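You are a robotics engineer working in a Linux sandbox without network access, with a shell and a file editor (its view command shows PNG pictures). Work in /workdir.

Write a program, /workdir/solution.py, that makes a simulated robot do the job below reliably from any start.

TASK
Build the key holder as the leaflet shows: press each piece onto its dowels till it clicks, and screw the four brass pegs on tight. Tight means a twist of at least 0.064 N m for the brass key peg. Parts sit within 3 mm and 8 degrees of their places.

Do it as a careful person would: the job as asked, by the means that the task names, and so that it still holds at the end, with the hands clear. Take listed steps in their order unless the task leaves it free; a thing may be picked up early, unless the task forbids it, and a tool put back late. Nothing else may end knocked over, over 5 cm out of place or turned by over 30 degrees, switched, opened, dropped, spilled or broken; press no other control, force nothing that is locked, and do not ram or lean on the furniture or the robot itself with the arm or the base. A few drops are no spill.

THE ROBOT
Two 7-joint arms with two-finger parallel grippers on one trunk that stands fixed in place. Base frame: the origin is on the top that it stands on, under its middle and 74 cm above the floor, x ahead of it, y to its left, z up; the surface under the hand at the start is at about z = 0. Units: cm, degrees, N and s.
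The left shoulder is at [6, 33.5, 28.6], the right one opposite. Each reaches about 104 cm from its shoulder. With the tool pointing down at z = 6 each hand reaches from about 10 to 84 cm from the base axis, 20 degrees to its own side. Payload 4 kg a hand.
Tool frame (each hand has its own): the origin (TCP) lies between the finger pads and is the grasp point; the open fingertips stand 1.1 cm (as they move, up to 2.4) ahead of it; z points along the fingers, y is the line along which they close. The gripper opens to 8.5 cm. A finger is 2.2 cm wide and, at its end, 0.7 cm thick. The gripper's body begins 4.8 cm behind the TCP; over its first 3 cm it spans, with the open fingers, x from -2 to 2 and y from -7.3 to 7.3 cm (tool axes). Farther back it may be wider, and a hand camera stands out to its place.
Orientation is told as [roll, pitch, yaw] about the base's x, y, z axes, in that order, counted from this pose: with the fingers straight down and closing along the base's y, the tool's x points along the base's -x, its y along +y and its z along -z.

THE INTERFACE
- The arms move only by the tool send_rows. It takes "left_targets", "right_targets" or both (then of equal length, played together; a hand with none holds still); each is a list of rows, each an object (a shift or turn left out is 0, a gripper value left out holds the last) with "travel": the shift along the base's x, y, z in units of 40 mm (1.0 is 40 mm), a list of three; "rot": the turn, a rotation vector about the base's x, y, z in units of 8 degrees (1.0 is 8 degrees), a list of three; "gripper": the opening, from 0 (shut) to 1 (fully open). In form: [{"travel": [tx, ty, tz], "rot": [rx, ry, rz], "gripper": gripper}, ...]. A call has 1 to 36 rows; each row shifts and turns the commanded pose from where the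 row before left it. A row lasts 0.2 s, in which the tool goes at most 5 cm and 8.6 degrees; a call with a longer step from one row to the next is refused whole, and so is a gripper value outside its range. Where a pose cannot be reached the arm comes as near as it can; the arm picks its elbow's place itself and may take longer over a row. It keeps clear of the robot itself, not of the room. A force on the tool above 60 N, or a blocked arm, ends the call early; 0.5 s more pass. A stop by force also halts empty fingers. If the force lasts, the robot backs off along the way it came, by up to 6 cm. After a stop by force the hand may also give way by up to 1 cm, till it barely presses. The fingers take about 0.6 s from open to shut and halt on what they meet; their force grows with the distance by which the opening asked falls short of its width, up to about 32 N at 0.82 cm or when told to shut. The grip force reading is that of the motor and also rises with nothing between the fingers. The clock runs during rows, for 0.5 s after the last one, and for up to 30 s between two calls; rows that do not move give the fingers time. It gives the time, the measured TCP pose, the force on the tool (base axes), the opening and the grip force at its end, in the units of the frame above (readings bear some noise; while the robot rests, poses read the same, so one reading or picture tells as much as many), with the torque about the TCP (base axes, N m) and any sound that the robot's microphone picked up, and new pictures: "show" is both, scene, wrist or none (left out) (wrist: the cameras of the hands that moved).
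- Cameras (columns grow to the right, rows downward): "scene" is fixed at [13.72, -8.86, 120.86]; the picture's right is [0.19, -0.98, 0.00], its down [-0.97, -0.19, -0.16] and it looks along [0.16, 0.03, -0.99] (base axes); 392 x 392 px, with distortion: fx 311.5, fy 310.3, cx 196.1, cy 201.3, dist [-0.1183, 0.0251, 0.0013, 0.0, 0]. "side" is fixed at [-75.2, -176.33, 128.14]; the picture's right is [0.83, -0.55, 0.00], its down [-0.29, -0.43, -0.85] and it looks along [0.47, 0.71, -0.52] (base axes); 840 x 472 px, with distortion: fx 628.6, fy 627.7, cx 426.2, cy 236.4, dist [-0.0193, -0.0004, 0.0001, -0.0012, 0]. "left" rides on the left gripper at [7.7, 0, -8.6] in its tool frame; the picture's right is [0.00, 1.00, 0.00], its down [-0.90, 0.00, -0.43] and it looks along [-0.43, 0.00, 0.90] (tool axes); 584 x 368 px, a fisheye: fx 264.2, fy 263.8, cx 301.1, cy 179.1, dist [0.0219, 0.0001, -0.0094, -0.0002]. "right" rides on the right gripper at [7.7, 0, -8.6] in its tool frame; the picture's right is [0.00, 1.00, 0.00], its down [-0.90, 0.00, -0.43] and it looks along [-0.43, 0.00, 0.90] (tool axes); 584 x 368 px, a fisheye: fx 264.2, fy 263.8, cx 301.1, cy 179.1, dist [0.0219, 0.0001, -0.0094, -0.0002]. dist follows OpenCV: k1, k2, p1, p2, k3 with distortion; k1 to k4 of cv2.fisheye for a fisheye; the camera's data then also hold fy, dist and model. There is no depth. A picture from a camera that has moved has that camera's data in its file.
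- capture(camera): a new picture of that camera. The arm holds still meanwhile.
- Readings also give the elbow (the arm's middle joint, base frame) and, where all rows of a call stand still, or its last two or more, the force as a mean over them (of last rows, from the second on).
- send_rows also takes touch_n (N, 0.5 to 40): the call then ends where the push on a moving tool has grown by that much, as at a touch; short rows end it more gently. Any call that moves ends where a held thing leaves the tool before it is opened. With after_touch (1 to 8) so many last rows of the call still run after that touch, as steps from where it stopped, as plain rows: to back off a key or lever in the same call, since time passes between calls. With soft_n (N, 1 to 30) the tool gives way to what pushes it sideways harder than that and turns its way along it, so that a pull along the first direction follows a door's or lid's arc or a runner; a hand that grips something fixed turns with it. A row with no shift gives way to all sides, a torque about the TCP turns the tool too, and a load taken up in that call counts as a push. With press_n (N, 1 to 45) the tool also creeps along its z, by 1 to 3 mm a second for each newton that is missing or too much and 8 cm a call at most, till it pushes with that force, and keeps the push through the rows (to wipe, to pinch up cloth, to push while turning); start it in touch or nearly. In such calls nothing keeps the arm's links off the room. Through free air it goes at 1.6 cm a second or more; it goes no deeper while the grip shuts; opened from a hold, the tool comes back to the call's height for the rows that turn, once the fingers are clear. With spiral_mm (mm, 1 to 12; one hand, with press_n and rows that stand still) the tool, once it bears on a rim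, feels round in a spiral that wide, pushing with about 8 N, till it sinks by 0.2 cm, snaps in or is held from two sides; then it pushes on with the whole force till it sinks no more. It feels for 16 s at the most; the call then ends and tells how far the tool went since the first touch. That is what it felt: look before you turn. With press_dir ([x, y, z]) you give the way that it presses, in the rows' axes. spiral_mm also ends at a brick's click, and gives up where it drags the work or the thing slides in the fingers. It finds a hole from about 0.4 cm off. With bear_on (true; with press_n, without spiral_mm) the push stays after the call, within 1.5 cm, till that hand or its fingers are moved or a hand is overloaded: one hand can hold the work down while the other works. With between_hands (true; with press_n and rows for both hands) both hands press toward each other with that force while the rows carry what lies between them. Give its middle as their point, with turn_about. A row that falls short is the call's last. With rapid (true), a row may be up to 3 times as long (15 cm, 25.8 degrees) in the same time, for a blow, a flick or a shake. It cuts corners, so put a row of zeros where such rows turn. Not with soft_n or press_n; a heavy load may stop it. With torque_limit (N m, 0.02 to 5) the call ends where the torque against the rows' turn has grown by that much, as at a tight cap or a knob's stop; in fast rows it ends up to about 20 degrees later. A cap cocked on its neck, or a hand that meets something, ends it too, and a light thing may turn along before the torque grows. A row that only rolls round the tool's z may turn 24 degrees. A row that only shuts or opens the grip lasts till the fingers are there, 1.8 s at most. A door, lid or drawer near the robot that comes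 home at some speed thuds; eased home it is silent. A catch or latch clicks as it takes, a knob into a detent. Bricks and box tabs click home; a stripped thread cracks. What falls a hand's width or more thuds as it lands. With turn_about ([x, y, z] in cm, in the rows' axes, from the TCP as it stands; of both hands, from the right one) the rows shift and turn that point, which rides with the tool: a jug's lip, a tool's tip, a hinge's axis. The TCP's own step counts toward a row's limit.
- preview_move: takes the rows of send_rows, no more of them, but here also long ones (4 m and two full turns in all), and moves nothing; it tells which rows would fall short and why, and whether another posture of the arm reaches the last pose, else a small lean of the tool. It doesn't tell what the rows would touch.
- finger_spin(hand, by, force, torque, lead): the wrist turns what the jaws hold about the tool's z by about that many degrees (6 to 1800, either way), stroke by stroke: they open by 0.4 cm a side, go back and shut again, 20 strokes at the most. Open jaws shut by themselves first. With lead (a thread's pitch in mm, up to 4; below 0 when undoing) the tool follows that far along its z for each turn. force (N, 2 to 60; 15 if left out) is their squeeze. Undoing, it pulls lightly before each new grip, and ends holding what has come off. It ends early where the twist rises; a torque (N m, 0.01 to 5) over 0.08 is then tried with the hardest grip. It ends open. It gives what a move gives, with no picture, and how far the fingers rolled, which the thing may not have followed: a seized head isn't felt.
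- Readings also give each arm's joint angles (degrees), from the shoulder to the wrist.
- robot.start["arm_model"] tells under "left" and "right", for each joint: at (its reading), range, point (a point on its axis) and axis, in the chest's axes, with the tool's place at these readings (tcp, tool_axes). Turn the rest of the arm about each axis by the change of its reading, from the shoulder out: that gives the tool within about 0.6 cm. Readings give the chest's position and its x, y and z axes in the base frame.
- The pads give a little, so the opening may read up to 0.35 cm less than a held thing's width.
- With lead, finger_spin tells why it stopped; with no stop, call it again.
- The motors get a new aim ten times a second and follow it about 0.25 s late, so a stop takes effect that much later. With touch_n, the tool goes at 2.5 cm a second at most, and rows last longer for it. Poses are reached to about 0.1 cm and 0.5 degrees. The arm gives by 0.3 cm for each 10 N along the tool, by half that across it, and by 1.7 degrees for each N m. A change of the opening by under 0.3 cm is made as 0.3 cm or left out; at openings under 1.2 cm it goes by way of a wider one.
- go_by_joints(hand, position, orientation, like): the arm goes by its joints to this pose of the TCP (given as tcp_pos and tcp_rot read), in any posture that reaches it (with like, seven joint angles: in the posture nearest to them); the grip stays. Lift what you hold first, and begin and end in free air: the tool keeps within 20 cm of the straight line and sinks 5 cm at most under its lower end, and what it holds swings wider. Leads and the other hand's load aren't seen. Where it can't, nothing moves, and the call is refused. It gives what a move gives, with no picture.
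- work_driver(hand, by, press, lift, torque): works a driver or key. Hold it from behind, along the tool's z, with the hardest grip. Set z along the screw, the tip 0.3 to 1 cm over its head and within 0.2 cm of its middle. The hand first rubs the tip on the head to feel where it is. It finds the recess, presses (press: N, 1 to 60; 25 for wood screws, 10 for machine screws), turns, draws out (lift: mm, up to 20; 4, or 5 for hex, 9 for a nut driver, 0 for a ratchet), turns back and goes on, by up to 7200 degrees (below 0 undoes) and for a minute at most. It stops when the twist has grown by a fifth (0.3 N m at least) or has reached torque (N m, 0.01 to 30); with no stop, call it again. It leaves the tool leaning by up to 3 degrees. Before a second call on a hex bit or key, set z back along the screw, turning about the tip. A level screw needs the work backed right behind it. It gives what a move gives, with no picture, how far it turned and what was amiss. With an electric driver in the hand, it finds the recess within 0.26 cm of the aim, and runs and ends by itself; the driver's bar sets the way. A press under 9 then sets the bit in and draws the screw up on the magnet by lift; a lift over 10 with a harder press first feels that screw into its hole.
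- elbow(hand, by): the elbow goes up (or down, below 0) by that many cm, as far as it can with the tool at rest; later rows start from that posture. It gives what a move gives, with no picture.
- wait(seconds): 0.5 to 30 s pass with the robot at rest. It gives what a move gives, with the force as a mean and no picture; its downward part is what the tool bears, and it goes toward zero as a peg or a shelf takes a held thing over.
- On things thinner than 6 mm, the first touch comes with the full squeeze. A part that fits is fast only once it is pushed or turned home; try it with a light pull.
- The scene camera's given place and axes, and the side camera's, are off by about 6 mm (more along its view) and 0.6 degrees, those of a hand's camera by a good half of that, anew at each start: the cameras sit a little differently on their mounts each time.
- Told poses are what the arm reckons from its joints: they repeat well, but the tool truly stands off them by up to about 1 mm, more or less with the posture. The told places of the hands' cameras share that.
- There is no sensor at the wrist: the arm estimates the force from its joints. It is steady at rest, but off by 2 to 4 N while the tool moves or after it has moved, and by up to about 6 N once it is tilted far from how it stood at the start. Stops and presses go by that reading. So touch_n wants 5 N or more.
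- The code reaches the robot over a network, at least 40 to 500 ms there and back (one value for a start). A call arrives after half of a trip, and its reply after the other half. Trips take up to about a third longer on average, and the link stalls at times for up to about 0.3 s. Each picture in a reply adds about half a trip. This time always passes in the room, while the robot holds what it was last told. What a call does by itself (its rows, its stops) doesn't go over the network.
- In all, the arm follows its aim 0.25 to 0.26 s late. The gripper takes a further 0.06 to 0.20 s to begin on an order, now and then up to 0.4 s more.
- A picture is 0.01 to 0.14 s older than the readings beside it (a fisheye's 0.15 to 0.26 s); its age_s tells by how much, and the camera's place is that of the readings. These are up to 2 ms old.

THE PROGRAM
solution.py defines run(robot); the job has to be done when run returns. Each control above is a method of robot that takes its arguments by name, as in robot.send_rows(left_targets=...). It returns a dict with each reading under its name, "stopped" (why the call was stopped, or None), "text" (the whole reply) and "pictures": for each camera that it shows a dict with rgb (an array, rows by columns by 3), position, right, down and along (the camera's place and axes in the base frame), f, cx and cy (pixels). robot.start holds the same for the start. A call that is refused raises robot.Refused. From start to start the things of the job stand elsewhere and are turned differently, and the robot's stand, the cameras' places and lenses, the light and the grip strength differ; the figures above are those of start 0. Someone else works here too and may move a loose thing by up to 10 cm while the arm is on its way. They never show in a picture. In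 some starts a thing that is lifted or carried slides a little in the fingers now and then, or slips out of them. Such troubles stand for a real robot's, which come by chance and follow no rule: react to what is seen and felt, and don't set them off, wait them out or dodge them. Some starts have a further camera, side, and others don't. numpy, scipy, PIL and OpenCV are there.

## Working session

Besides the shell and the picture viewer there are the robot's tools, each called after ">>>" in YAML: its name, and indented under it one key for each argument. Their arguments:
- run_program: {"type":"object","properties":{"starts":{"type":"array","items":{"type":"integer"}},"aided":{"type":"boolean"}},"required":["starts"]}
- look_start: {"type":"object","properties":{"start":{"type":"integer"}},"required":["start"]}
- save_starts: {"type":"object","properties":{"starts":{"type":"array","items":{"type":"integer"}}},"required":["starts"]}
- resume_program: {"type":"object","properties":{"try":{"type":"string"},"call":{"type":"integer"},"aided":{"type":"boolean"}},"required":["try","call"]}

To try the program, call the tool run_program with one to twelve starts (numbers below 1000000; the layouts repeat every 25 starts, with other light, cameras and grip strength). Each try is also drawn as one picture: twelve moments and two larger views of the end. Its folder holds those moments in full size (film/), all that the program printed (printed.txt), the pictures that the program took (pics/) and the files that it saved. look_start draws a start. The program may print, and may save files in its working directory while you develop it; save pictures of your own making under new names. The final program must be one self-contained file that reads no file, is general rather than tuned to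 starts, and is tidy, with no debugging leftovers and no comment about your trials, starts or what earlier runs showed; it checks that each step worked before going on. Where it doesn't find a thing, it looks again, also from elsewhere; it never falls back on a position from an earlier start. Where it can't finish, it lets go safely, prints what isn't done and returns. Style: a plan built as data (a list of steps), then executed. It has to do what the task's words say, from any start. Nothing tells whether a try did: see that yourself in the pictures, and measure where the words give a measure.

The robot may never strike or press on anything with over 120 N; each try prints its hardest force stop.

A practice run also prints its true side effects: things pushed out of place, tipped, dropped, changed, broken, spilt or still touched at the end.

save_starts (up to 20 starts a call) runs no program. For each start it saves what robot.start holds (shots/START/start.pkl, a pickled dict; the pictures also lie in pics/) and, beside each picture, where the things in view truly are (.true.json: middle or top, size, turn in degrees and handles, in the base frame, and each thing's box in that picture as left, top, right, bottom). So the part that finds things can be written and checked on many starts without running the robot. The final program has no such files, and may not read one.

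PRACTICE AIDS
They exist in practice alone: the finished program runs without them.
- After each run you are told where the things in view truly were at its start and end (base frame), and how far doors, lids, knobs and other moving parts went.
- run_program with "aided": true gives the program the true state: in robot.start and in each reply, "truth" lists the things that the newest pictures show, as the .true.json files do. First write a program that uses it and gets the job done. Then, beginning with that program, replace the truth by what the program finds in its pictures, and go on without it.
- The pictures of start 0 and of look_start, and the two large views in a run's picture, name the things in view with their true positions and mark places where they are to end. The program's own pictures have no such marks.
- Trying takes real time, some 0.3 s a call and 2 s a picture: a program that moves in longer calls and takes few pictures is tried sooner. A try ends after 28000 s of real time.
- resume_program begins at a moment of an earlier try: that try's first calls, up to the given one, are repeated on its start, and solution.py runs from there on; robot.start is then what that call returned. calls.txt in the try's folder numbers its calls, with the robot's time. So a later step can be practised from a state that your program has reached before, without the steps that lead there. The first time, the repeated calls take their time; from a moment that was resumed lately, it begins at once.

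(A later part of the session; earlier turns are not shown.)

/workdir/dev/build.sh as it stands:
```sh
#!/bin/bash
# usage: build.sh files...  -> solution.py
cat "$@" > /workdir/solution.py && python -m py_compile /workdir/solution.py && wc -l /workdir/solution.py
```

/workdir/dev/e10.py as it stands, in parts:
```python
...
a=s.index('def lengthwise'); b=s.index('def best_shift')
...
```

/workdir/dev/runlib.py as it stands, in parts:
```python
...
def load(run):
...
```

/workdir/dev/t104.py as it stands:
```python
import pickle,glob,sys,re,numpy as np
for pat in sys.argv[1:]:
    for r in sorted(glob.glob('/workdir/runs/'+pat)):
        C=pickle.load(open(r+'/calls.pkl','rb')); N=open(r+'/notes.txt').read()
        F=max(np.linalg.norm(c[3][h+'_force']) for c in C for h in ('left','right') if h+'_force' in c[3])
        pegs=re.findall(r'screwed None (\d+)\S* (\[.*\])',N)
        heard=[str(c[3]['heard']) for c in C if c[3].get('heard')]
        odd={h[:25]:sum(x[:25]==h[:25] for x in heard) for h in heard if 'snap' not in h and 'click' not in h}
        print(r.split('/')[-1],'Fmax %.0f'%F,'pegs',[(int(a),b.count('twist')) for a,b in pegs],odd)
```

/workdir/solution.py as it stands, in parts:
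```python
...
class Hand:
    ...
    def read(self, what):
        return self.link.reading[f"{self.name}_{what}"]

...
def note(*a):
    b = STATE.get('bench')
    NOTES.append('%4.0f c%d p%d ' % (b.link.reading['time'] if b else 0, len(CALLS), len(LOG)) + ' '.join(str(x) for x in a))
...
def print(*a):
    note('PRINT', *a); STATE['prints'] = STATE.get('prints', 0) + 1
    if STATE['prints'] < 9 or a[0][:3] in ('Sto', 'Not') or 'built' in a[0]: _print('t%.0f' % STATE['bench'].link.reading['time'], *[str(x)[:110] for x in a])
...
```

>>> run_program:
  starts: [3019,8,13]
  aided: true

```text
start 3019: the program ran to its end; ended at 2216 s after 1079 calls; force stops 0; side effects: none; picture: runs/051_start3019/film.png
truly, at the start (base frame, cm): miniature ledge middle [29.5, 21.9, 1.6], turned -7.0 degrees; miniature roof middle [35.5, -19.0, 2.0], turned -14.0 degrees; miniature shelf middle [22.1, 32.9, 0.7], turned 115.0 degrees; miniature stove middle [36.0, 45.7, 1.1], turned -103.0 degrees; miniature pot middle [29.4, 30.4, 1.0], turned -56.0 degrees; miniature mortar middle [54.9, 53.0, 1.1], turned 1.0 degrees; miniature pestle middle [48.7, 28.8, 0.9], turned -54.0 degrees; miniature door middle [26.6, 53.1, 0.8], turned 115.0 degrees; miniature window middle [32.5, -47.3, 0.8], turned -105.0 degrees; miniature water jar middle [39.5, -44.7, 1.0], turned -46.0 degrees; miniature cheese middle [18.6, -33.8, 0.9], turned -76.0 degrees; miniature sieve middle [51.9, -30.1, 0.8], turned -83.0 degrees; brass key peg middle [29.0, -53.0, 1.0], turned -176.0 degrees; brass key peg middle [41.5, -30.4, 1.0], turned 177.0 degrees; brass key peg middle [30.2, -37.1, 1.0], turned -85.0 degrees; brass key peg middle [28.9, -30.1, 1.0], turned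 -41.0 degrees
truly, at the end (base frame, cm): miniature ledge middle [25.5, 1.0, 2.8], turned -90.0 degrees; miniature roof middle [42.3, 0.9, 3.2], turned 90.0 degrees; miniature shelf middle [34.8, 8.1, 2.5], turned -90.0 degrees; miniature stove middle [28.3, 8.8, 2.3], turned -90.0 degrees; miniature pot middle [31.6, 8.8, 2.2], turned -89.0 degrees; miniature mortar middle [28.5, 0.8, 2.3], turned -91.0 degrees; miniature pestle middle [33.7, 0.7, 2.1], turned -89.0 degrees; miniature door middle [30.5, -7.4, 2.0], turned 90.0 degrees; miniature window middle [39.1, -7.5, 2.0], turned 90.0 degrees; miniature water jar middle [37.5, 5.7, 2.2], turned -91.0 degrees; miniature cheese middle [36.9, 10.7, 2.1], turned -90.0 degrees; miniature sieve middle [39.3, -0.5, 2.0], turned -91.0 degrees; brass key peg middle [21.3, -8.0, 2.9], turned -119.0 degrees; brass key peg middle [21.4, 4.0, 2.9], turned -78.0 degrees; brass key peg middle [21.3, -2.0, 2.9], turned -132.0 degrees; brass key peg middle [21.4, 10.0, 2.9], turned -144.0 degrees
t38 Looking from elsewhere: the left hand finds no free way.
t163 Trying again, as the window does not sit in the fingers as it was taken.
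t552 Trying again, as the brass peg slipped out of the fingers.
t608 Trying again, as the brass peg slipped out of the fingers.
t633 Trying again, as the brass peg slipped out of the fingers.
t729 Trying again, as TEST.
t768 Trying again, as the brass peg sticks to the board.
t966 Trying again, as TEST.
t2216 The key holder is built.
clicks 12
CHECK all good

start 8: the program ran to its end; ended at 2467 s after 1238 calls; force stops 0; side effects: none; picture: runs/051_start8/film.png
truly, at the start (base frame, cm): miniature ledge middle [24.9, 14.0, 0.7], turned 170.0 degrees; miniature roof middle [35.5, -29.0, 2.0], turned -13.0 degrees; miniature shelf middle [56.1, 39.1, 0.7], turned 168.0 degrees; miniature stove middle [43.1, 10.7, 1.1], turned 14.0 degrees; miniature pot middle [18.8, 33.4, 1.0], turned -122.0 degrees; miniature mortar middle [28.7, 27.3, 1.1], turned -63.0 degrees; miniature pestle middle [31.5, 42.8, 0.9], turned -81.0 degrees; miniature door middle [43.5, 26.7, 0.8], turned -2.0 degrees; miniature window middle [60.9, -43.8, 0.8], turned -12.0 degrees; miniature water jar middle [46.6, -42.9, 1.0], turned 136.0 degrees; miniature cheese middle [56.8, -38.2, 0.9], turned -87.0 degrees; miniature sieve middle [40.5, -56.0, 0.8], turned 37.0 degrees; brass key peg middle [38.2, -39.2, 1.0], turned 95.0 degrees; brass key peg middle [13.4, -48.1, 1.0], turned -101.0 degrees; brass key peg middle [21.8, -44.4, 1.0], turned 104.0 degrees; brass key peg middle [13.9, -54.4, 1.0], turned -48.0 degrees
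truly, at the end (base frame, cm): miniature ledge middle [25.5, -9.0, 2.8], turned -90.0 degrees; miniature roof middle [42.3, -9.0, 3.2], turned 90.0 degrees; miniature shelf middle [34.8, -1.8, 2.5], turned -90.0 degrees; miniature stove middle [28.3, -1.2, 2.3], turned -90.0 degrees; miniature pot middle [31.6, -1.2, 2.2], turned -90.0 degrees; miniature mortar middle [28.5, -9.2, 2.3], turned -90.0 degrees; miniature pestle middle [33.7, -9.2, 2.1], turned -89.0 degrees; miniature door middle [30.5, -17.4, 2.0], turned 90.0 degrees; miniature window middle [39.1, -17.4, 2.0], turned 90.0 degrees; miniature water jar middle [37.5, -4.2, 2.2], turned -89.0 degrees; miniature cheese middle [36.9, 0.8, 2.1], turned -80.0 degrees; miniature sieve middle [39.3, -10.4, 2.0], turned 90.0 degrees; brass key peg middle [21.4, 0.0, 2.9], turned -117.0 degrees; brass key peg middle [21.3, -12.0, 2.9], turned -94.0 degrees; brass key peg middle [21.4, -6.0, 2.9], turned -121.0 degrees; brass key peg middle [21.3, -18.0, 2.9], turned -6.0 degrees
t104 Looking from elsewhere: the right hand finds no free way.
t172 Trying again, as TEST.
t199 Trying again, as the window sticks to the board.
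t568 Trying again, as TEST.
t803 Trying again, as TEST.
t841 Trying again, as the brass peg sticks to the board.
t1036 Trying again, as the brass peg slipped out of the fingers.
t1069 Trying again, as the brass peg slipped out of the fingers.
t2467 The key holder is built.
clicks 12
CHECK all good

start 13: the program ran to its end; ended at 2398 s after 1059 calls; force stops 0; side effects: none; picture: runs/051_start13/film.png
truly, at the start (base frame, cm): miniature ledge middle [22.6, 59.9, 0.7], turned 159.0 degrees; miniature roof middle [30.5, -14.0, 2.0], turned -14.0 degrees; miniature shelf middle [19.0, 34.7, 0.7], turned -87.0 degrees; miniature stove middle [45.2, 53.5, 1.1], turned -153.0 degrees; miniature pot middle [45.5, 20.0, 1.0], turned -26.0 degrees; miniature mortar middle [29.3, 48.8, 1.1], turned -113.0 degrees; miniature pestle middle [42.1, 39.6, 0.9], turned -6.0 degrees; miniature door middle [32.9, 37.8, 0.8], turned -109.0 degrees; miniature window middle [51.2, -21.2, 0.8], turned -145.0 degrees; miniature water jar middle [31.8, -34.7, 1.0], turned 117.0 degrees; miniature cheese middle [45.8, -27.3, 0.9], turned -6.0 degrees; miniature sieve middle [38.5, -27.5, 0.8], turned 78.0 degrees; brass key peg middle [12.6, -21.6, 1.0], turned -24.0 degrees; brass key peg middle [27.8, -24.5, 1.0], turned 72.0 degrees; brass key peg middle [18.6, -32.5, 1.0], turned -111.0 degrees; brass key peg middle [4.3, -14.3, 1.0], turned 118.0 degrees
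truly, at the end (base frame, cm): miniature ledge middle [20.5, 6.0, 2.8], turned -90.0 degrees; miniature roof middle [37.3, 5.9, 3.2], turned 90.0 degrees; miniature shelf middle [29.7, 13.1, 2.5], turned 90.0 degrees; miniature stove middle [23.2, 13.8, 2.3], turned -90.0 degrees; miniature pot middle [26.5, 13.7, 2.2], turned -91.0 degrees; miniature mortar middle [23.5, 5.8, 2.3], turned -90.0 degrees; miniature pestle middle [28.7, 5.7, 2.1], turned -90.0 degrees; miniature door middle [25.5, -2.4, 2.0], turned -90.0 degrees; miniature window middle [34.1, -2.5, 2.0], turned -90.0 degrees; miniature water jar middle [32.4, 10.7, 2.2], turned -90.0 degrees; miniature cheese middle [31.8, 15.7, 2.1], turned -12.0 degrees; miniature sieve middle [34.3, 4.5, 2.0], turned 90.0 degrees; brass key peg middle [16.3, 9.0, 2.9], turned -80.0 degrees; brass key peg middle [16.3, 3.0, 2.9], turned -127.0 degrees; brass key peg middle [16.3, -3.0, 2.9], turned -100.0 degrees; brass key peg middle [16.3, 15.0, 2.9], turned -123.0 degrees
t292 Trying again, as TEST.
t332 Trying again, as the door sticks to the board.
t550 Trying again, as TEST.
t1227 Trying again, as TEST.
t1280 Trying again, as the brass peg sticks to the board.
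t1599 Trying again, as TEST.
t1678 Trying again, as the mortar does not sit in the fingers as it was taken.
t2180 Trying again, as TEST.
t2397 The key holder is built.
clicks 12
CHECK all good
```

```bash
cd /workdir && cp dev/final_v23.py solution.py && python - <<'E'
import glob,collections,pickle
seq=collections.Counter()
for f in sorted(glob.glob('runs/051_*/notes.txt')):
    cur=[]
    for l in open(f):
        w=l.split()
        if len(w)>4 and w[3]=='rise': cur.append(w[4])
        elif len(w)>4 and w[3]=='comes_off':
            seq[(w[4],' '.join(cur).replace('-0.0','0.0'))]+=1; cur=[]
for k,v in sorted(seq.items()): print(k,v)
for f in sorted(glob.glob('runs/051_*/log.pkl')):
    L=pickle.load(open(f,'rb'))
    z=[t['centre'][2] for l in L if l[0]=='comes_off' for t in l[2]['truth'] or [] if t['name'].endswith('window')]
    print(f,'highest window z in pulls',sorted(z)[-6:])
E
grep -h "screwed" runs/051_*/notes.txt | cut -c1-170; grep -h "pop" runs/051_*/notes.txt | cut -c1-100; cd dev; python t104.py '051*' 2>&1 | tail -8
```

```text
('False', '') 9
('False', '0.0 0.0 0.6') 1
('False', '0.0 0.1 0.6') 1
('False', '0.0 0.2') 1
('False', '0.0 0.3') 2
('False', '0.0 0.4') 1
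('False', '0.1 0.2') 1
('False', '0.1 0.3') 7
('False', '0.1 0.4') 5
('False', '0.1 0.5') 3
('False', '0.1 0.6') 3
('False', '0.1 0.8') 1
('False', '0.2') 5
('False', '0.2 0.3') 4
('False', '0.2 0.4') 1
('False', '0.2 0.5') 2
('False', '0.3') 2
('True', '') 95
('True', '-0.1 -0.1 -0.1') 1
('True', '-0.1 0.1 0.0') 1
('True', '0.0 -0.1 -0.1') 2
('True', '0.0 0.0 0.0') 1
('True', '0.0 0.0 0.1') 1
('True', '0.0 0.1 0.1') 1
('True', '0.1 0.1 0.1') 1
runs/051_start13/log.pkl highest window z in pulls [2.5, 2.5, 2.8, 2.8, 3.2, 3.4]
runs/051_start3019/log.pkl highest window z in pulls [2.4, 2.5, 2.9, 3.2, 3.4, 3.5]
runs/051_start8/log.pkl highest window z in pulls [3.1, 3.1, 3.1, 3.3, 3.3, 4.1]
 685 c304 p54   screwed None 1047.0 ['the twist at the wrist rose to']
 917 c372 p59   screwed None 1048.0 ['the twist at the wrist rose to']
1147 c438 p64   screwed None 1058.0 ['the twist at the wrist rose to']
1415 c530 p76   screwed None 1048.0 ['the twist at the wrist rose to']
 528 c237 p40   screwed None 1082.0 ['the twist at the wrist rose to']
 894 c382 p60   screwed None 1048.0 ['the twist at the wrist rose to']
1155 c475 p73   screwed None 1048.0 ['the twist at the wrist rose to']
1332 c530 p77   screwed None 1048.0 ['the twist at the wrist rose to']
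 496 c232 p39   screwed None 1048.0 ['the twist at the wrist rose to']
 699 c307 p49   screwed None 1047.0 ['the twist at the wrist rose to']
 968 c406 p62   screwed None 1047.0 ['the twist at the wrist rose to']
1274 c506 p72   screwed None 1047.0 ['the twist at the wrist rose to']
2255 c985 p129 HEARD pop
1638 c711 p101 HEARD pop
2003 c950 p127 HEARD pop
2234 c1085 p146 HEARD pop
051_start13 Fmax 49 pegs [(1047, 1), (1048, 1), (1058, 1), (1048, 1)] {'pop': 1}
051_start3019 Fmax 47 pegs [(1082, 1), (1048, 1), (1048, 1), (1048, 1)] {'pop': 2}
051_start8 Fmax 46 pegs [(1048, 1), (1047, 1), (1047, 1), (1047, 1)] {'pop': 1}
```

```bash
cd /workdir && cat src/g_plan.py
```

```text
# ---------------------------------------------------------------------------------------------
# Choosing a grip, and where to take a part with it
# ---------------------------------------------------------------------------------------------

SLACK = 0.6                         # by how much the fingers open to let go among neighbours
DRAG = 7.0                          # how far a part is pulled out of a tight place
LEANS = (0, 12, -12, 22, -22, 32, -32, 42, 52)


@dataclass(eq=False)
class Move:
    """One hand takes a part as it rests, and brings it to the target."""
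    hand: Hand
    grip: np.ndarray                # the tool's pose in the part's frame
    width: float
    opening: float
    cost: float
    aim: str = None                 # "fit", "set down", "hand over", "put away" or "drag"
    target: np.ndarray = None
    swing: int = 0                  # how far the hand can turn clockwise at the target


def pinch(part, centre, yaw, lean, low):
    """The tool's pose and opening for a grip round this point, with the fingertips at the height low.

    A lean above zero tips the hand away from its camera.
    """
    frame = shift(*centre) @ turn(z=yaw)
    outline = apply(inverse(frame) @ part.pose, part.kind.solid.edges[:, :3])
    across = outline[(np.abs(outline[:, 0]) < 1.15) & (outline[:, 2] > low - centre[2]), 1]
    width = np.ptp(across)
    sine, cosine, rise = abs(math.sin(math.radians(lean))), math.cos(math.radians(lean)), max(0.3, centre[2] - low)
    wide = min(rise * cosine / max(sine, 1e-6), (2.2 - rise * sine) / cosine)
    side = -1 if lean < 0 else 1
    corner = shift(side * (wide - rise * sine / cosine) / 2, (across.min() + across.max()) / 2, low - centre[2])
    return frame @ corner @ DOWN @ turn(y=lean) @ shift(1.1 * side, 0, -fingertip(width)), width


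def holds(part, spare):
    """The middle, the yaw and the drawback of each way to hold a part; spare ones don't serve to fit it."""
    kind, pose, size = part.kind, part.pose, part.kind.solid.size
    flat = abs(pose[2, 2]) > 0.5
    if kind is PEG and not flat:
        return [(apply(pose, (0, 0, 0.85)), heading(pose[:3, 2]), 0)]
    ways = [(apply(pose, (x, y, 0)), heading(pose[:3, 0]) + angle, 0.3 * abs(x)) for x, y, angle in kind.holds if flat]
    if spare and not (flat and kind.round):
        for along, across in permutations(np.argsort(np.abs(pose[2, :3]))[:2]):
            reach = min(3.1, size[along] / 2 - 1.1)
            ways += [(pose[:3, 3] + offset * pose[:3, along], heading(pose[:3, along]), 1.2 * flat + 0.2 * abs(offset))
                     for offset in ((0, -reach, reach) if reach > 1.5 else (0,)) if size[across] < 7]
    return ways


def grips(part, leans, lows=None, spare=True):
    """Ways to grip a part: the tool's pose in its frame, the width and the drawback."""
    rest = part.settled if part.askew else part
    if lows is None:
        lows = max(0.25, rest.pose[2, 3] - 0.9) + np.array((0, 0.3, 0.6) if part.askew else (0,))
    for (centre, yaw, drawback), flip, lean, low in product(holds(rest, spare), (0, 180), leans, lows):
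        pose, width = pinch(rest, centre, yaw + flip, lean, low)
        bite = rest.corners[:, 2].max() - low
        unseen = max(0, apply(inverse(pose), rest.corners)[:, 0].max() - CAMERA[0] - 1.5)
        yield inverse(rest.pose) @ pose, width, drawback + unseen + 3 * max(0, 1.2 - bite) + 0.3 * abs(bite - 1.5)


def last_resorts(part):
    """Grips for a part in a tight place: along or across any of its axes, also off its middle or by its top alone."""
    middle, axes, top = part.pose[:3, 3], part.pose[:3, :3].T, part.corners[:, 2].max()
    lows = np.arange(top - 0.7, max(0.25, part.corners[:, 2].min() + 0.2, top - 2.3), -0.5)
    yaws = {round(heading(axis) / 3) * 3 % 90 for axis in axes if abs(axis[2]) < 0.8}
    for yaw, quarter in product(range(0, 90, 15) if part.kind.round and abs(axes[2, 2]) > 0.8 else yaws, range(0, 360, 90)):
        frame = shift(*middle[:2]) @ turn(z=yaw + quarter)
        x, y, z = apply(inverse(frame) @ part.pose, part.kind.solid.edges[:, :3]).T
        reach = max(0.7, np.ptp(x) / 2 - 0.4)
        for offset, low in product(np.linspace(-reach, reach, max(5, 2 * round(reach / 0.8) + 1)), lows):
            between = y[(np.abs(x - offset) < 1.15) & (z > low)]
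            for lean in (0, 20, -20) if len(between) and 1 < np.ptp(between) < 7 else ():
                pose, width = pinch(part, apply(frame, (offset, 0, middle[2])), yaw + quarter, lean, low)
                yield inverse(part.pose) @ pose, width, abs(offset) + 2 * max(0, 1.5 - top + low)


def tipped(part, grip):
    """The part as it rests after a quarter turn about the line of the fingers."""
    pose = part.settled.pose
    return Part(part.kind, turn(*90 * (pose @ grip)[:3, 1]) @ pose).settled


def tipping_grips(part):
    """Grips that tip a part toward upright, with the fingers clear of the table before and after."""
    for grip, width, drawback in grips(part, (-20, -26, -32)):
        after = tipped(part, grip).pose
        if after[2, 2] > part.settled.pose[2, 2] + 0.7 and after[2, 3] < 2.5:
            lowest = apply(after @ grip, (-1.1, 0, fingertip(width)))[2], apply(after @ grip, (1.1, 0, fingertip(width)))[2]
            yield inverse(after) @ shift(z=max(0, 0.3 - min(lowest))) @ after @ grip, width, drawback


def taking_over(kind, grip):
    """The other hand's grip on a long part, toward its other end and a quarter turn farther round, and its width."""
    along, across, toward = np.round(grip[:3, :3].T)
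    outward, inward = -along * np.sign(along @ grip[:3, 3]), across * (-1 if across[2] > 0 else 1)
    depth, width = np.abs([inward, toward]) @ kind.solid.size
    other = shift(*2.3 * outward + (min(2.0, depth - 0.3) - depth / 2 - fingertip(width)) * inward)
    other[:3, :3] = np.c_[outward, np.cross(inward, outward), inward]
    return other, width


class Planner:
    """Finds the next move for a part on the way to its place."""

    def __init__(self, bench, part, step):
        self.bench, self.part, self.step = bench, part, step
        self.hulls = {hand: bench.obstacles(hand, part, parked=True) + bench.pins for hand in bench.hands}
        self.known = {}

    def cost(self, hand, pose, opening, room, extra=()):
        """How awkward and how tight it is to come down to a pose; infinite without this much room."""
        key = (hand, opening, room, len(extra), np.round(pose, 2).tobytes())
            cost = self.bench.strain(hand, pose)
            if cost < math.inf:
                cost = max(cost, self.bench.strain(hand, shift(z=CRUISE) @ pose) - 1)
                points = apply(pose, hand_shape(opening))
                gap = clearance(points, self.hulls[hand])
                free = gap >= room and points[:, 2].min() > 0.15 and clearance(points, extra) > 0.1
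                free = free and all(clearance(points + (0, 0, z), self.hulls[hand]) >= room for z in (3, CRUISE))
                cost += 3 * self.bench.mishaps(hand, pose)
                cost = cost + max(0, 2 - gap / (2 * room)) if free else math.inf
            self.known[key] = cost

    def picks(self, part, ways, margins=(2.2, 1.1), room=0.3):
        """The ways to take a part with these grips, the best first. A hand that is there already is preferred."""
        moves, itself = [], [Hull(part.corners)]
        for (grip, width, drawback), hand in product(ways, self.bench.hands):
            pose = part.pose @ grip
            cost, margin = min((self.cost(hand, pose, width + margin, room, itself) + 2.2 - margin, margin) for margin in margins)
            if cost < math.inf:
                moves.append(Move(hand, grip, width, width + margin, cost + drawback - 2 * (part is self.part and alike(pose, hand.pose))))
        return sorted(moves, key=lambda move: move.cost)

    def fittings(self, part):
        """Moves that take a standing part straight to its place.

        The hand needs room to swing there: to screw a peg on, or to try the window the other way round.
        """
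        kind, pitch = part.kind, part.kind.period or 15
        lows = [1.9] if kind is PEG else np.arange(max(0.35, kind.height - 2.25), kind.height - 0.6, 0.3)
        seats = [self.bench.board @ self.step.seat @ turn(z=-angle) for angle in range(0, 360, pitch)]
        if any(Part(kind, seats[0]).overlaps(other) for other in self.bench.loose(kind) if other is not self.part):
            return []
        moves = []
        for move in self.picks(part, grips(part, [0], lows, spare=False)):
            costs = [self.cost(move.hand, seat @ move.grip, move.width + SLACK + 0.4 * (kind is PEG), 0.12) for seat in seats]
            for swing, drawback in {WINDOW: [(90, 0)], PEG: [(120, 0), (60, 2), (30, 4)]}.get(kind, [(0, 0)]):
                worst = np.max([np.roll(costs, -count) for count in range(swing // pitch + 1)], axis=0)
                if worst.min() < math.inf:
                    moves.append(replace(move, aim="fit", cost=move.cost + worst.min() + drawback, target=seats[worst.argmin()], swing=swing))
        return sorted(moves, key=lambda move: move.cost)

    @cached_property
    def spots(self):
        """Free places on the table from which the part can be fitted, each with its drawback."""
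        bench, seat = self.bench, self.bench.board @ self.step.seat
        cells = apply(bench.board, raised(grid(*(np.arange(low + 10, high - 9, 3.0) for low, high in zip(*bench.table))), 0.6))
        fitters = [hand for hand in bench.hands if 25.5 < hand.polar(seat)[1] < 71]
        spots = []
        for cell in cells:
            stretch = min(abs(math.dist(cell[:2], hand.shoulder[:2]) - 44) for hand in fitters or bench.hands)
            gap = clearance(cell[None], self.hulls[bench.hands[0]], 9.0)
            if stretch < 20 and gap > 3.5:
                cramped = 0.15 * max(0, stretch - 8) + 0.4 * (9 - gap) + 0.25 * max(0, 16 - cell[0])
                spots.append((0.03 * math.dist(cell, self.part.pose[:3, 3]) + cramped, cell[:2]))
        spread = []
        for cost, spot in sorted(spots, key=lambda entry: entry[0]):
            if all(math.dist(spot, other) > 7 for _, other in spread):
                spread.append((cost, spot))
        return spread[:24]

    def settings(self, move, rest):
        """Ways to set the gripped part down so that it rests like this one, the best first."""
        level = shift(*-rest.pose[:2, 3]) @ rest.pose
        options = [(drawback, shift(*spot) @ turn(z=yaw) @ level) for drawback, spot in self.spots for yaw in range(0, 360, 30)]
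        rated = [(drawback + self.bench.strain(move.hand, target @ move.grip), drawback, target) for drawback, target in options]
        for strain, drawback, target in sorted(rated, key=lambda entry: entry[0]):
            if strain < math.inf and clearance(apply(target, rest.kind.solid.edges[:, :3]), self.hulls[move.hand], 3.0) > 2.2:
                cost = self.cost(move.hand, target @ move.grip, move.width + 1.6, 0.5)
                if cost < math.inf:
                    yield replace(move, aim="set down", cost=move.cost + drawback + cost, target=target)

    def showings(self, giver, grip):
        """The poses in which a long part can be held out to the other hand, the best first."""
        kind, taker = self.part.kind, self.bench.other(giver)
        other, width = taking_over(kind, grip)
        slant = levelled(np.eye(4), -unit(grip[:3, 2] + other[:3, 2]))
        poses = [shift(x, y, 10.5) @ turn(z=yaw) @ slant for x, y, yaw in grid(range(20, 51, 6), range(-20, 21, 10), range(0, 360, 20))]
        rated = [(self.bench.strain(giver, pose @ grip) + self.bench.strain(taker, pose @ other), pose) for pose in poses]
        for strain, pose in sorted(rated, key=lambda entry: entry[0]):
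            if strain < math.inf and clearance(apply(pose, kind.solid.edges[:, :3]), self.hulls[giver]) >= 2:
                stances = [(hand, pose @ hold @ shift(z=z)) for hand, hold in ((giver, grip), (taker, other)) for z in (0, -5)]
                if all(self.bench.strain(hand, stance) < math.inf and
                       clearance(apply(stance, hand_shape(width + 3)), self.hulls[hand]) >= 2 for hand, stance in stances):
                    yield pose

    def raisings(self, part):
        """Moves that bring a part a quarter turn nearer to upright; long ones go from hand to hand for that."""
        if part.kind.solid.size.max() > 8 and part.settled.pose[2, 3] < 3:
            for move in self.picks(part, grips(part, [0])):
                if move.grip[:3, 3] @ move.grip[:3, 0] > 3 and all(
                        next(self.showings(move.hand, turn(y=angle) @ move.grip), None) is not None for angle in (0, 180)):
                    yield replace(move, aim="hand over")
        else:
            for move in self.picks(part, tipping_grips(part)):
                settings = islice(self.settings(move, tipped(part, move.grip)), 12)
                yield from islice((each for each in settings if next(self.advances(Part(part.kind, each.target)), None)), 2)

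    def drags(self, part):
        """Moves that pull a part out of a tight place, with the shut fingers pressed on its top; they suit a rolling part badly."""
        top, edges = part.corners[:, 2].max(), apply(part.pose, part.kind.solid.edges[:, :3])
        face, ways, moves = part.corners[part.corners[:, 2] > top - 0.2], raised(circle(1, corners=12)), []
        narrowest, rolls = np.ptp(face @ ways.T, axis=0).min(), part.kind is PEG and not part.upright
        for hand, way in product(self.bench.hands, () if part.askew else ways):
            shifts = [shift(*length * way) for length in np.linspace(0, DRAG, 4)]
            room = [clearance(apply(each, edges), self.hulls[hand], 9.0) for each in shifts]
            for yaw, lean in product(range(0, 360, 90), (0, 25, 40, 50)) if min(room) >= min(room[0], 1) and room[-1] > room[0] + 2 else ():
                pose = turn(*lean * np.cross(UP, way)) @ turn(z=heading(way) + yaw) @ DOWN
                points = apply(pose, hand_shape(0))
                pose = shift(*face.mean(axis=0) + narrowest / 4 * way - points[points[:, 2] < points[:, 2].min() + 0.01].mean(axis=0)) @ pose
                cost = max(self.cost(hand, each @ pose, 0, 1.0) for each in shifts) + 9 - room[-1] + 8 * rolls
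                if cost < math.inf:
                    moves.append(Move(hand, inverse(part.pose) @ pose, 0, 0, cost, "drag", shifts[-1] @ part.pose))
        return sorted(moves, key=lambda move: move.cost)

    def advances(self, part):
        return self.raisings(part) if not part.upright else iter(() if part.askew else self.fittings(part))

    def moves(self):
        """The possible next moves, the best first: on toward the place, or else to where that is easier."""
        part = self.part
        direct = list(islice(self.advances(part), 4))
        bearable = 5.5 if part.upright else 13
        yield from (move for move in direct if move.cost < bearable)
        awkward = [(move.cost, move) for move in direct if move.cost >= bearable]
        rest, picks, drags = part.settled if part.askew else part, self.picks(part, grips(part, LEANS))[:5], self.drags(part)
        yield from (drag for drag in drags if all(drag.cost + 4 < move.cost for move in picks))
        shifts = [shifting for move in picks for shifting in islice(self.settings(move, rest), 8)]
        for shifting in sorted(shifts, key=lambda move: move.cost):
            following = next(self.advances(Part(part.kind, shifting.target)), None)
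            if following and following.cost + 2 < min((move.cost for move in direct), default=math.inf):
                if following.cost < bearable:
                    yield shifting
                else:
                    awkward.append((following.cost + 2 + shifting.cost / 4, shifting))
        yield from (move for _, move in sorted(awkward, key=lambda entry: entry[0]))
        yield from (replace(move, aim="put away") for move in self.picks(part, last_resorts(part), (1.2, 0.6), 0.05))
        yield from drags
```

```bash
cd /workdir && for r in 051_start13 051_start3019 051_start8; do echo == $r; grep -v "fits \[\|  grip w\|  set down" runs/$r/notes.txt | grep -B5 -A9 "HEARD pop" | sed 's/array(//g; s/  */ /g' | cut -c1-140; done
```

```text
== 051_start13
2225 c967 p127 press {'press_n': 32} went [0.02 0.05 0.02] 0.10 F [-5.0, -9.8, 31.4] 
2235 c972 p127 press {'press_n': 44} went [0.02 0.04 0.03] 0.20 F [-5.4, -12.2, 42.1] 
2244 c977 p127 press {'press_n': 44} went [-0.01 0.05 0.03] 0.30 F [-5.0, -15.1, 45.9] 
2245 c978 p127 take water jar fit right at [32.44 10.81 2.2 ] r51 t59 l0 w3.00 -> [32.39 10.83 2.2 ] t59 c1.2
2253 c984 p129 rise 0.0
2255 c985 p129 HEARD pop
2255 c986 p130 rise -0.1
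2257 c988 p131 rise -0.1
2257 c988 p131 comes_off True
2257 c988 p131 PRINT Trying again, as the water jar does not click home.
2260 c991 p133 rise -0.1
2262 c993 p134 rise -0.1
2264 c995 p135 rise -0.1
2264 c995 p135 comes_off True
2293 c1007 p136 holes False
== 051_start3019
1609 c699 p98 sight mortar ('0.88', [-0.03, -0.04, -0.03]), 'FALLEN tilt 1')
1623 c704 p99 holes False
1623 c704 p99 sight mortar ('0.89', [ 0.04, 0.2 , -0.02]), 'FALLEN tilt 1')
1623 c704 p99 take mortar set down right at [28.52 0.86 2.36] r41 t235 l1 w3.80 -> [ 43.46 -30.04 1.1 ] t185 c-0.8
1636 c710 p101 rise 0.0
1638 c711 p101 HEARD pop
1638 c712 p102 rise 0.0
1640 c714 p103 rise 0.0
1640 c714 p103 comes_off True
1653 c723 p104 holes False
1653 c723 p104 sight mortar ('0.77', [ 0.1 , 0.08, -0. ]), '')
1653 c723 p104 take mortar fit right at [ 43.57 -29.96 1.1 ] r39 t185 l0 w3.80 -> [28.49 0.77 2.3 ] t235 c-1.9
1665 c726 p104 comes_off True
1672 c731 p105 line_up held [-0.13 -0.03 -0. -0. -0. -0.15] miss [ 0.42 -0.05 2.17 -0.64 0.12 0.13]
1684 c741 p105 lower h0.60 F [-0.2, -1.7, 1.0]
--
1998 c945 p126 engage True
1999 c946 p126 press {'press_n': 20} went [ 0.01 0. -0. ] -0.00 F [-2.0, 3.8, 18.8] 
1999 c946 p126 TEST setback on pins shelf
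1999 c946 p126 PRINT Trying again, as TEST.
2001 c949 p127 comes_off False
2003 c950 p127 HEARD pop
2006 c953 p127 take shelf fit left at [34.7 8.17 2.5 ] r37 t128 l0 w1.40 -> [34.7 8.17 2.5 ] t128 c0.2
2016 c963 p129 rise 0.0
2018 c965 p130 rise 0.0
2020 c967 p131 rise 0.6
2022 c968 p131 comes_off False
2022 c968 p131 engage True
2024 c969 p131 press {'press_n': 20} went [-0.02 0.01 0.09] -0.10 F [-1.4, 5.5, 19.2] 
2033 c974 p131 caught True
2036 c976 p131 push_home shelf
== 051_start8
2219 c1071 p143 TEST setback on pins shelf
2219 c1071 p143 PRINT Trying again, as TEST.
2221 c1074 p144 comes_off False
2225 c1078 p144 take shelf fit left at [34.7 -1.81 2.5 ] r47 t142 l0 w1.40 -> [34.7 -1.81 2.5 ] t142 c-0.4
2232 c1084 p146 rise 0.0
2234 c1085 p146 HEARD pop
2234 c1086 p147 rise -0.1
2236 c1088 p148 rise -0.1
2236 c1088 p148 comes_off True
2238 c1091 p149 line_up held [-0.08 0.05 0. 0. -0. -0.27] miss [ 0.2 -0.05 0.98 0.25 -0.02 0.03]
2251 c1101 p149 lower h0.55 F [-1.4, 0.2, 1.4]
2253 c1102 p149 HEARD snap
2253 c1102 p149 press {'press_n': 14, 'spiral_mm': 2.5} went [-0.03 -0. 0.72] -0.00 F [-1.6, -0.1, 3.1] : SANK
2253 c1102 p149 engage True
2255 c1103 p149 press {'press_n': 20} went [0. 0. 0.] 0.10 F [-4.6, 3.6, 19.0] 
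```

```bash
cd /workdir && dev/build.sh src/[a-y]*.py && rm -rf src_v24 && cp -r src src_v24 && cp solution.py dev/final_v24.py && python - <<'E'
import ast,re,collections
src=open('solution.py').read(); t=ast.parse(src)
words=collections.Counter(re.findall(r'[A-Za-z_]\w*',src))
names=set()
for n in ast.walk(t):
    if isinstance(n,(ast.FunctionDef,ast.ClassDef)): names.add(n.name)
    elif isinstance(n,ast.Name) and isinstance(n.ctx,ast.Store): names.add(n.id)
    elif isinstance(n,ast.Attribute) and isinstance(n.ctx,ast.Store): names.add(n.attr)
    elif isinstance(n,(ast.Import,ast.ImportFrom)): names|={(a.asname or a.name).split('.')[0] for a in n.names}
print('used once:',[n for n in names if words[n]<2])
for f in ast.walk(t):
    if isinstance(f,ast.FunctionDef):
        used={n.id for n in ast.walk(f) if isinstance(n,ast.Name) and isinstance(n.ctx,ast.Load)}
        st={n.id for n in ast.walk(f) if isinstance(n,ast.Name) and isinstance(n.ctx,ast.Store)}|{a.arg for a in f.args.args}
        u=st-used-{'_','self'}
        if u: print(f.name,'unused',u)
print(max(map(len,src.splitlines())), [w for w in ('open(','pickle','truth','TEST','note(','trial','debug') if w in src])
E
sed -n 1,32p solution.py; grep -n "#" solution.py | grep -v "# ----" | cut -c1-150 | head -50
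```

```text
2384 /workdir/solution.py
used once: []
164 []
"""Builds the key holder: pieces are pressed onto their dowels, pegs screwed onto their studs.

Lengths are in cm and angles in degrees. Poses are 4 x 4 matrices in the base frame.
"""
import math
from contextlib import suppress
from dataclasses import dataclass, replace
from functools import cached_property, lru_cache
from itertools import chain, islice, permutations, product

import cv2
import numpy as np
from scipy.optimize import least_squares
from scipy.sparse.csgraph import dijkstra
from scipy.spatial import ConvexHull
from scipy.spatial.distance import cdist
from scipy.spatial.transform import Rotation


# ---------------------------------------------------------------------------------------------
# Poses
# ---------------------------------------------------------------------------------------------

def shift(x=0.0, y=0.0, z=0.0):
    pose = np.eye(4)
    pose[:3, 3] = x, y, z
    return pose


def turn(x=0.0, y=0.0, z=0.0):
    """The turn with this rotation vector."""
    pose = np.eye(4)
21:# Poses
107:# Shapes
189:# The kit, as the leaflet shows it. Board frame: x to the right, y toward the roof.
196:    tint: tuple                     # its mean colour, as in View.tints
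197:    period: float                   # it looks the same after a turn of so many degrees
199:    holds: list                     # where it is gripped: x, y, and the turn of the fingers' line from y
200:    lying: np.ndarray = None        # its pose on the table when it lies on its side
201:    bare: tuple = None              # the colour of its sides and underside, where that differs
263:    place: tuple                    # x, y and turn on the board
297:# The gripper's shape, in the tool frame
390:# Pictures, and fitting shapes to them
617:    support: float          # the share of the expected edges that the picture bears out
618:    seen: float             # the share of them that lies in the picture's free part
619:    spread: np.ndarray      # covariance of the step for nudged()
672:# The arms
675:CRUISE = 6.3                        # a height that clears the parts and the finished board
708:        self.clicks = 0             # the clicks heard, less the pops of pieces that came loose again
735:        self.mount = np.eye(4)      # the correction of the camera's told pose
736:        self.board = None           # the board's pose as this arm reckons it
738:        self.held = None            # the held part's pose in the tool frame
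913:# Finding the big things by their colours. A colour is a tint of View.tints and its tolerance.
1007:# Finding the parts
1012:FAINT = (MORTAR, SIEVE)             # their colour is nearly the table's
1013:WARM = np.array([-0.1, 0.06, 0.1])  # how the board's light tints what lies on it
1021:    step: Step = None               # where it has been fitted
1022:    fallen: bool = False            # whether it may be any way up
1023:    stuck: bool = False             # whether it was let go because it did not come off the board
1249:# The bench: what stands on it, and the ways of the hands between these things
1259:        self.casts = {}             # each camera's colour cast
1261:        self.table = None           # its lower and upper corner in the board's frame
1265:        self.lost = {}              # for each kind, the part that went missing last
1266:        self.doubted = []           # sightings that a closer look did not bear out
1267:        self.shunned = []           # the hands and poses of moves that went wrong
1268:        self.fittings = {}          # for each step, the last move that was to fit its part
1589:# Choosing a grip, and where to take a part with it
1592:SLACK = 0.6                         # by how much the fingers open to let go among neighbours
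1593:DRAG = 7.0                          # how far a part is pulled out of a tight place
1601:    grip: np.ndarray                # the tool's pose in the part's frame
1605:    aim: str = None                 # "fit", "set down", "hand over", "put away" or "drag"
1607:    swing: int = 0                  # how far the hand can turn clockwise at the target
1846:# Taking a part, setting it down and handing it over
2042:# Fitting a part
2291:# Carrying out the plan
```

>>> run_program:
  starts: [3024,3025,3026,3027,3028,3029,3030,3031,3032,3033,3034,3035]

```text
start 3024: the simulator could not run this start; take another

start 3025: the simulator could not run this start; take another

start 3026: the simulator could not run this start; take another

start 3027: the simulator could not run this start; take another

start 3028: the simulator could not run this start; take another

start 3029: the simulator could not run this start; take another

start 3030: the simulator could not run this start; take another

start 3031: the simulator could not run this start; take another

start 3032: the simulator could not run this start; take another

start 3033: the simulator could not run this start; take another

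start 3034: the simulator could not run this start; take another

start 3035: the simulator could not run this start; take another
```

```bash
cd /workdir && ls -d runs/05* && ls -la runs/052* 2>/dev/null | head -30; df -h /workdir | tail -1; du -sh runs; free -m | head -2; python -c "import solution; print('imports', len(solution.PLAN))"
```

```text
runs/050_start17
runs/050_start3019
runs/050_start3022
runs/051_start13
runs/051_start3019
runs/051_start8
runs/052_start3024
runs/052_start3025
runs/052_start3026
runs/052_start3027
runs/052_start3028
runs/052_start3029
runs/052_start3030
runs/052_start3031
runs/052_start3032
runs/052_start3033
runs/052_start3034
runs/052_start3035
runs/052_start3024:
total 136
drwxr-xr-x   4 agent agent   4096 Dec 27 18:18 .
drwxr-xr-x 161 agent agent   4096 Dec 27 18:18 ..
drwxr-xr-x   2 agent agent   4096 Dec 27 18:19 .link
drwxr-xr-x   2 agent agent   4096 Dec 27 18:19 pics
-rw-r--r--   1 agent agent      0 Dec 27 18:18 printed.txt
-rw-r--r--   1 agent agent 119087 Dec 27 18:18 solution.py

runs/052_start3025:
total 140
drwxr-xr-x   4 agent agent   4096 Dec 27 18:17 .
drwxr-xr-x 161 agent agent   4096 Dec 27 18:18 ..
drwxr-xr-x   2 agent agent   4096 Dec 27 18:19 .link
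drwxr-xr-x   2 agent agent   4096 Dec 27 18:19 pics
-rw-r--r--   1 agent agent     58 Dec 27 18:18 printed.txt
-rw-r--r--   1 agent agent 119087 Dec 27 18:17 solution.py

runs/052_start3026:
total 136
drwxr-xr-x   4 agent agent   4096 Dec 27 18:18 .
drwxr-xr-x 161 agent agent   4096 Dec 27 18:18 ..
drwxr-xr-x   2 agent agent   4096 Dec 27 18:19 .link
drwxr-xr-x   2 agent agent   4096 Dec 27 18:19 pics
-rw-r--r--   1 agent agent      0 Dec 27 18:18 printed.txt
-rw-r--r--   1 agent agent 119087 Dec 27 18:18 solution.py

runs/052_start3027:
total 136
drwxr-xr-x   4 agent agent   4096 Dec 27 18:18 .
/dev/vda        252G   14G   68G  17% /
11G	runs
               total        used        free      shared  buff/cache   available
Mem:            3984         350        3680          13         155        3634
imports 16
```

```bash
cd /workdir && for d in runs/052_*; do echo "$d pics $(ls $d/pics | wc -l) last $(stat -c %y $d/pics | cut -c12-19) $(head -c 100 $d/printed.txt | tr '\n' ' ')"; done; uptime; ps aux --sort=-%cpu | head -5 | cut -c1-140
```

```text
runs/052_start3024 pics 48 last 18:19:18 
runs/052_start3025 pics 48 last 18:19:05 Looking from elsewhere: the right hand finds no free way. 
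runs/052_start3026 pics 46 last 18:19:19 
runs/052_start3027 pics 44 last 18:19:12 
runs/052_start3028 pics 48 last 18:18:57 Looking from elsewhere: the left hand finds no free way. 
runs/052_start3029 pics 50 last 18:19:23 Looking from elsewhere: the left hand finds no free way. 
runs/052_start3030 pics 54 last 18:19:06 Looking from elsewhere: the left hand finds no free way. 
runs/052_start3031 pics 46 last 18:19:04 Looking from elsewhere: the left hand finds no free way. 
runs/052_start3032 pics 46 last 18:18:54 Looking from elsewhere: the left hand finds no free way. 
runs/052_start3033 pics 46 last 18:18:57 Looking from elsewhere: the right hand finds no free way. 
runs/052_start3034 pics 50 last 18:19:17 Looking from elsewhere: the left hand finds no free way. 
runs/052_start3035 pics 46 last 18:18:56 
 18:31:10 up 19:47,  0 users,  load average: 3.37, 19.56, 14.45
USER       PID %CPU %MEM    VSZ   RSS TTY      STAT START   TIME COMMAND
root         1  0.4  0.3  67616 15384 ?        S<Ll Dec26   5:04 /process_api --firecracker-init --addr 0.0.0.0:2024 --max-ws-buffer-size 32
root     16706  0.1  0.0      0     0 ?        I    18:28   0:00 [kdamond.0]
root     16413  0.1  0.0      0     0 ?        I    18:17   0:00 [kworker/0:1-cgroup_pidlist_destroy]
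```

>>> run_program:
  starts: [3036,3037]

```text
start 3036: the program ran to its end; ended at 1885 s after 744 calls; force stops 0; side effects: none; picture: runs/053_start3036/film.png
truly, at the start (base frame, cm): miniature ledge middle [35.7, 25.3, 1.6], turned -2.0 degrees; miniature roof middle [35.5, -19.0, 2.0], turned -14.0 degrees; miniature shelf middle [24.9, 55.7, 0.7], turned -142.0 degrees; miniature stove middle [53.3, 28.2, 1.1], turned 62.0 degrees; miniature pot middle [22.3, 34.0, 1.0], turned -96.0 degrees; miniature mortar middle [15.8, 30.1, 1.1], turned -124.0 degrees; miniature pestle middle [48.8, 37.3, 0.9], turned -84.0 degrees; miniature door middle [43.1, 49.3, 0.8], turned -65.0 degrees; miniature window middle [37.2, -55.7, 0.8], turned -158.0 degrees; miniature water jar middle [16.6, -26.5, 1.0], turned -8.0 degrees; miniature cheese middle [40.4, -34.5, 0.9], turned 20.0 degrees; miniature sieve middle [16.0, -45.3, 0.8], turned -180.0 degrees; brass key peg middle [48.3, -37.2, 1.0], turned 21.0 degrees; brass key peg middle [43.0, -44.9, 1.0], turned 142.0 degrees; brass key peg middle [37.8, -44.9, 1.0], turned -77.0 degrees; brass key peg middle [32.4, -36.0, 1.0], turned 159.0 degrees
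truly, at the end (base frame, cm): miniature ledge middle [25.4, 0.9, 2.8], turned -90.0 degrees; miniature roof middle [42.2, 0.9, 3.2], turned 90.0 degrees; miniature shelf middle [34.6, 8.1, 2.5], turned 90.0 degrees; miniature stove middle [28.1, 8.7, 2.3], turned -90.0 degrees; miniature pot middle [31.4, 8.7, 2.2], turned -90.0 degrees; miniature mortar middle [28.4, 0.7, 2.3], turned -90.0 degrees; miniature pestle middle [33.6, 0.7, 2.1], turned -89.0 degrees; miniature door middle [30.4, -7.5, 2.0], turned -90.0 degrees; miniature window middle [39.0, -7.5, 2.0], turned -90.0 degrees; miniature water jar middle [37.3, 5.7, 2.2], turned -90.0 degrees; miniature cheese middle [36.7, 10.7, 2.1], turned 15.0 degrees; miniature sieve middle [39.2, -0.5, 2.0], turned -90.0 degrees; brass key peg middle [21.2, 3.9, 2.9], turned -159.0 degrees; brass key peg middle [21.2, -8.1, 2.9], turned -134.0 degrees; brass key peg middle [21.2, -2.1, 2.9], turned -132.0 degrees; brass key peg middle [21.2, 9.9, 2.9], turned -132.0 degrees
The key holder is built.

start 3037: the program ran to its end; ended at 1848 s after 770 calls; force stops 0; side effects: none; picture: runs/053_start3037/film.png
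truly, at the start (base frame, cm): miniature ledge middle [26.9, 20.1, 1.6], turned 7.0 degrees; miniature roof middle [35.5, -19.0, 2.0], turned -14.0 degrees; miniature shelf middle [32.3, 28.0, 0.7], turned 167.0 degrees; miniature stove middle [20.1, 40.1, 1.1], turned -90.0 degrees; miniature pot middle [30.2, 37.5, 1.0], turned 131.0 degrees; miniature mortar middle [43.7, 35.9, 1.1], turned -105.0 degrees; miniature pestle middle [53.1, 51.2, 0.9], turned -63.0 degrees; miniature door middle [26.4, 52.7, 0.8], turned -130.0 degrees; miniature window middle [20.8, -40.4, 0.8], turned 126.0 degrees; miniature water jar middle [29.0, -46.5, 1.0], turned -161.0 degrees; miniature cheese middle [21.4, -50.7, 0.9], turned 75.0 degrees; miniature sieve middle [38.3, -33.5, 0.8], turned -15.0 degrees; brass key peg middle [12.8, -22.7, 1.0], turned 43.0 degrees; brass key peg middle [46.9, -35.5, 1.0], turned 44.0 degrees; brass key peg middle [28.2, -38.4, 1.0], turned -71.0 degrees; brass key peg middle [18.2, -23.8, 1.0], turned -174.0 degrees
truly, at the end (base frame, cm): miniature ledge middle [25.5, 1.0, 2.8], turned -90.0 degrees; miniature roof middle [42.3, 1.0, 3.2], turned 90.0 degrees; miniature shelf middle [34.8, 8.2, 2.5], turned 90.0 degrees; miniature stove middle [28.3, 8.8, 2.3], turned -90.0 degrees; miniature pot middle [31.6, 8.8, 2.2], turned -90.0 degrees; miniature mortar middle [28.5, 0.8, 2.3], turned -90.0 degrees; miniature pestle middle [33.7, 0.8, 2.1], turned -90.0 degrees; miniature door middle [30.5, -7.4, 2.0], turned -90.0 degrees; miniature window middle [39.1, -7.4, 2.0], turned -90.0 degrees; miniature water jar middle [37.5, 5.8, 2.2], turned -90.0 degrees; miniature cheese middle [36.9, 10.8, 2.1], turned 106.0 degrees; miniature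 sieve middle [39.3, -0.4, 2.0], turned -1.0 degrees; brass key peg middle [21.4, 10.0, 2.9], turned -161.0 degrees; brass key peg middle [21.3, -8.0, 2.9], turned -131.0 degrees; brass key peg middle [21.3, -2.0, 2.9], turned -138.0 degrees; brass key peg middle [21.3, 4.0, 2.9], turned -103.0 degrees
Trying again, as the brass peg slipped out of the fingers.
Trying again, as the brass peg slipped out of the fingers.
The key holder is built.
```

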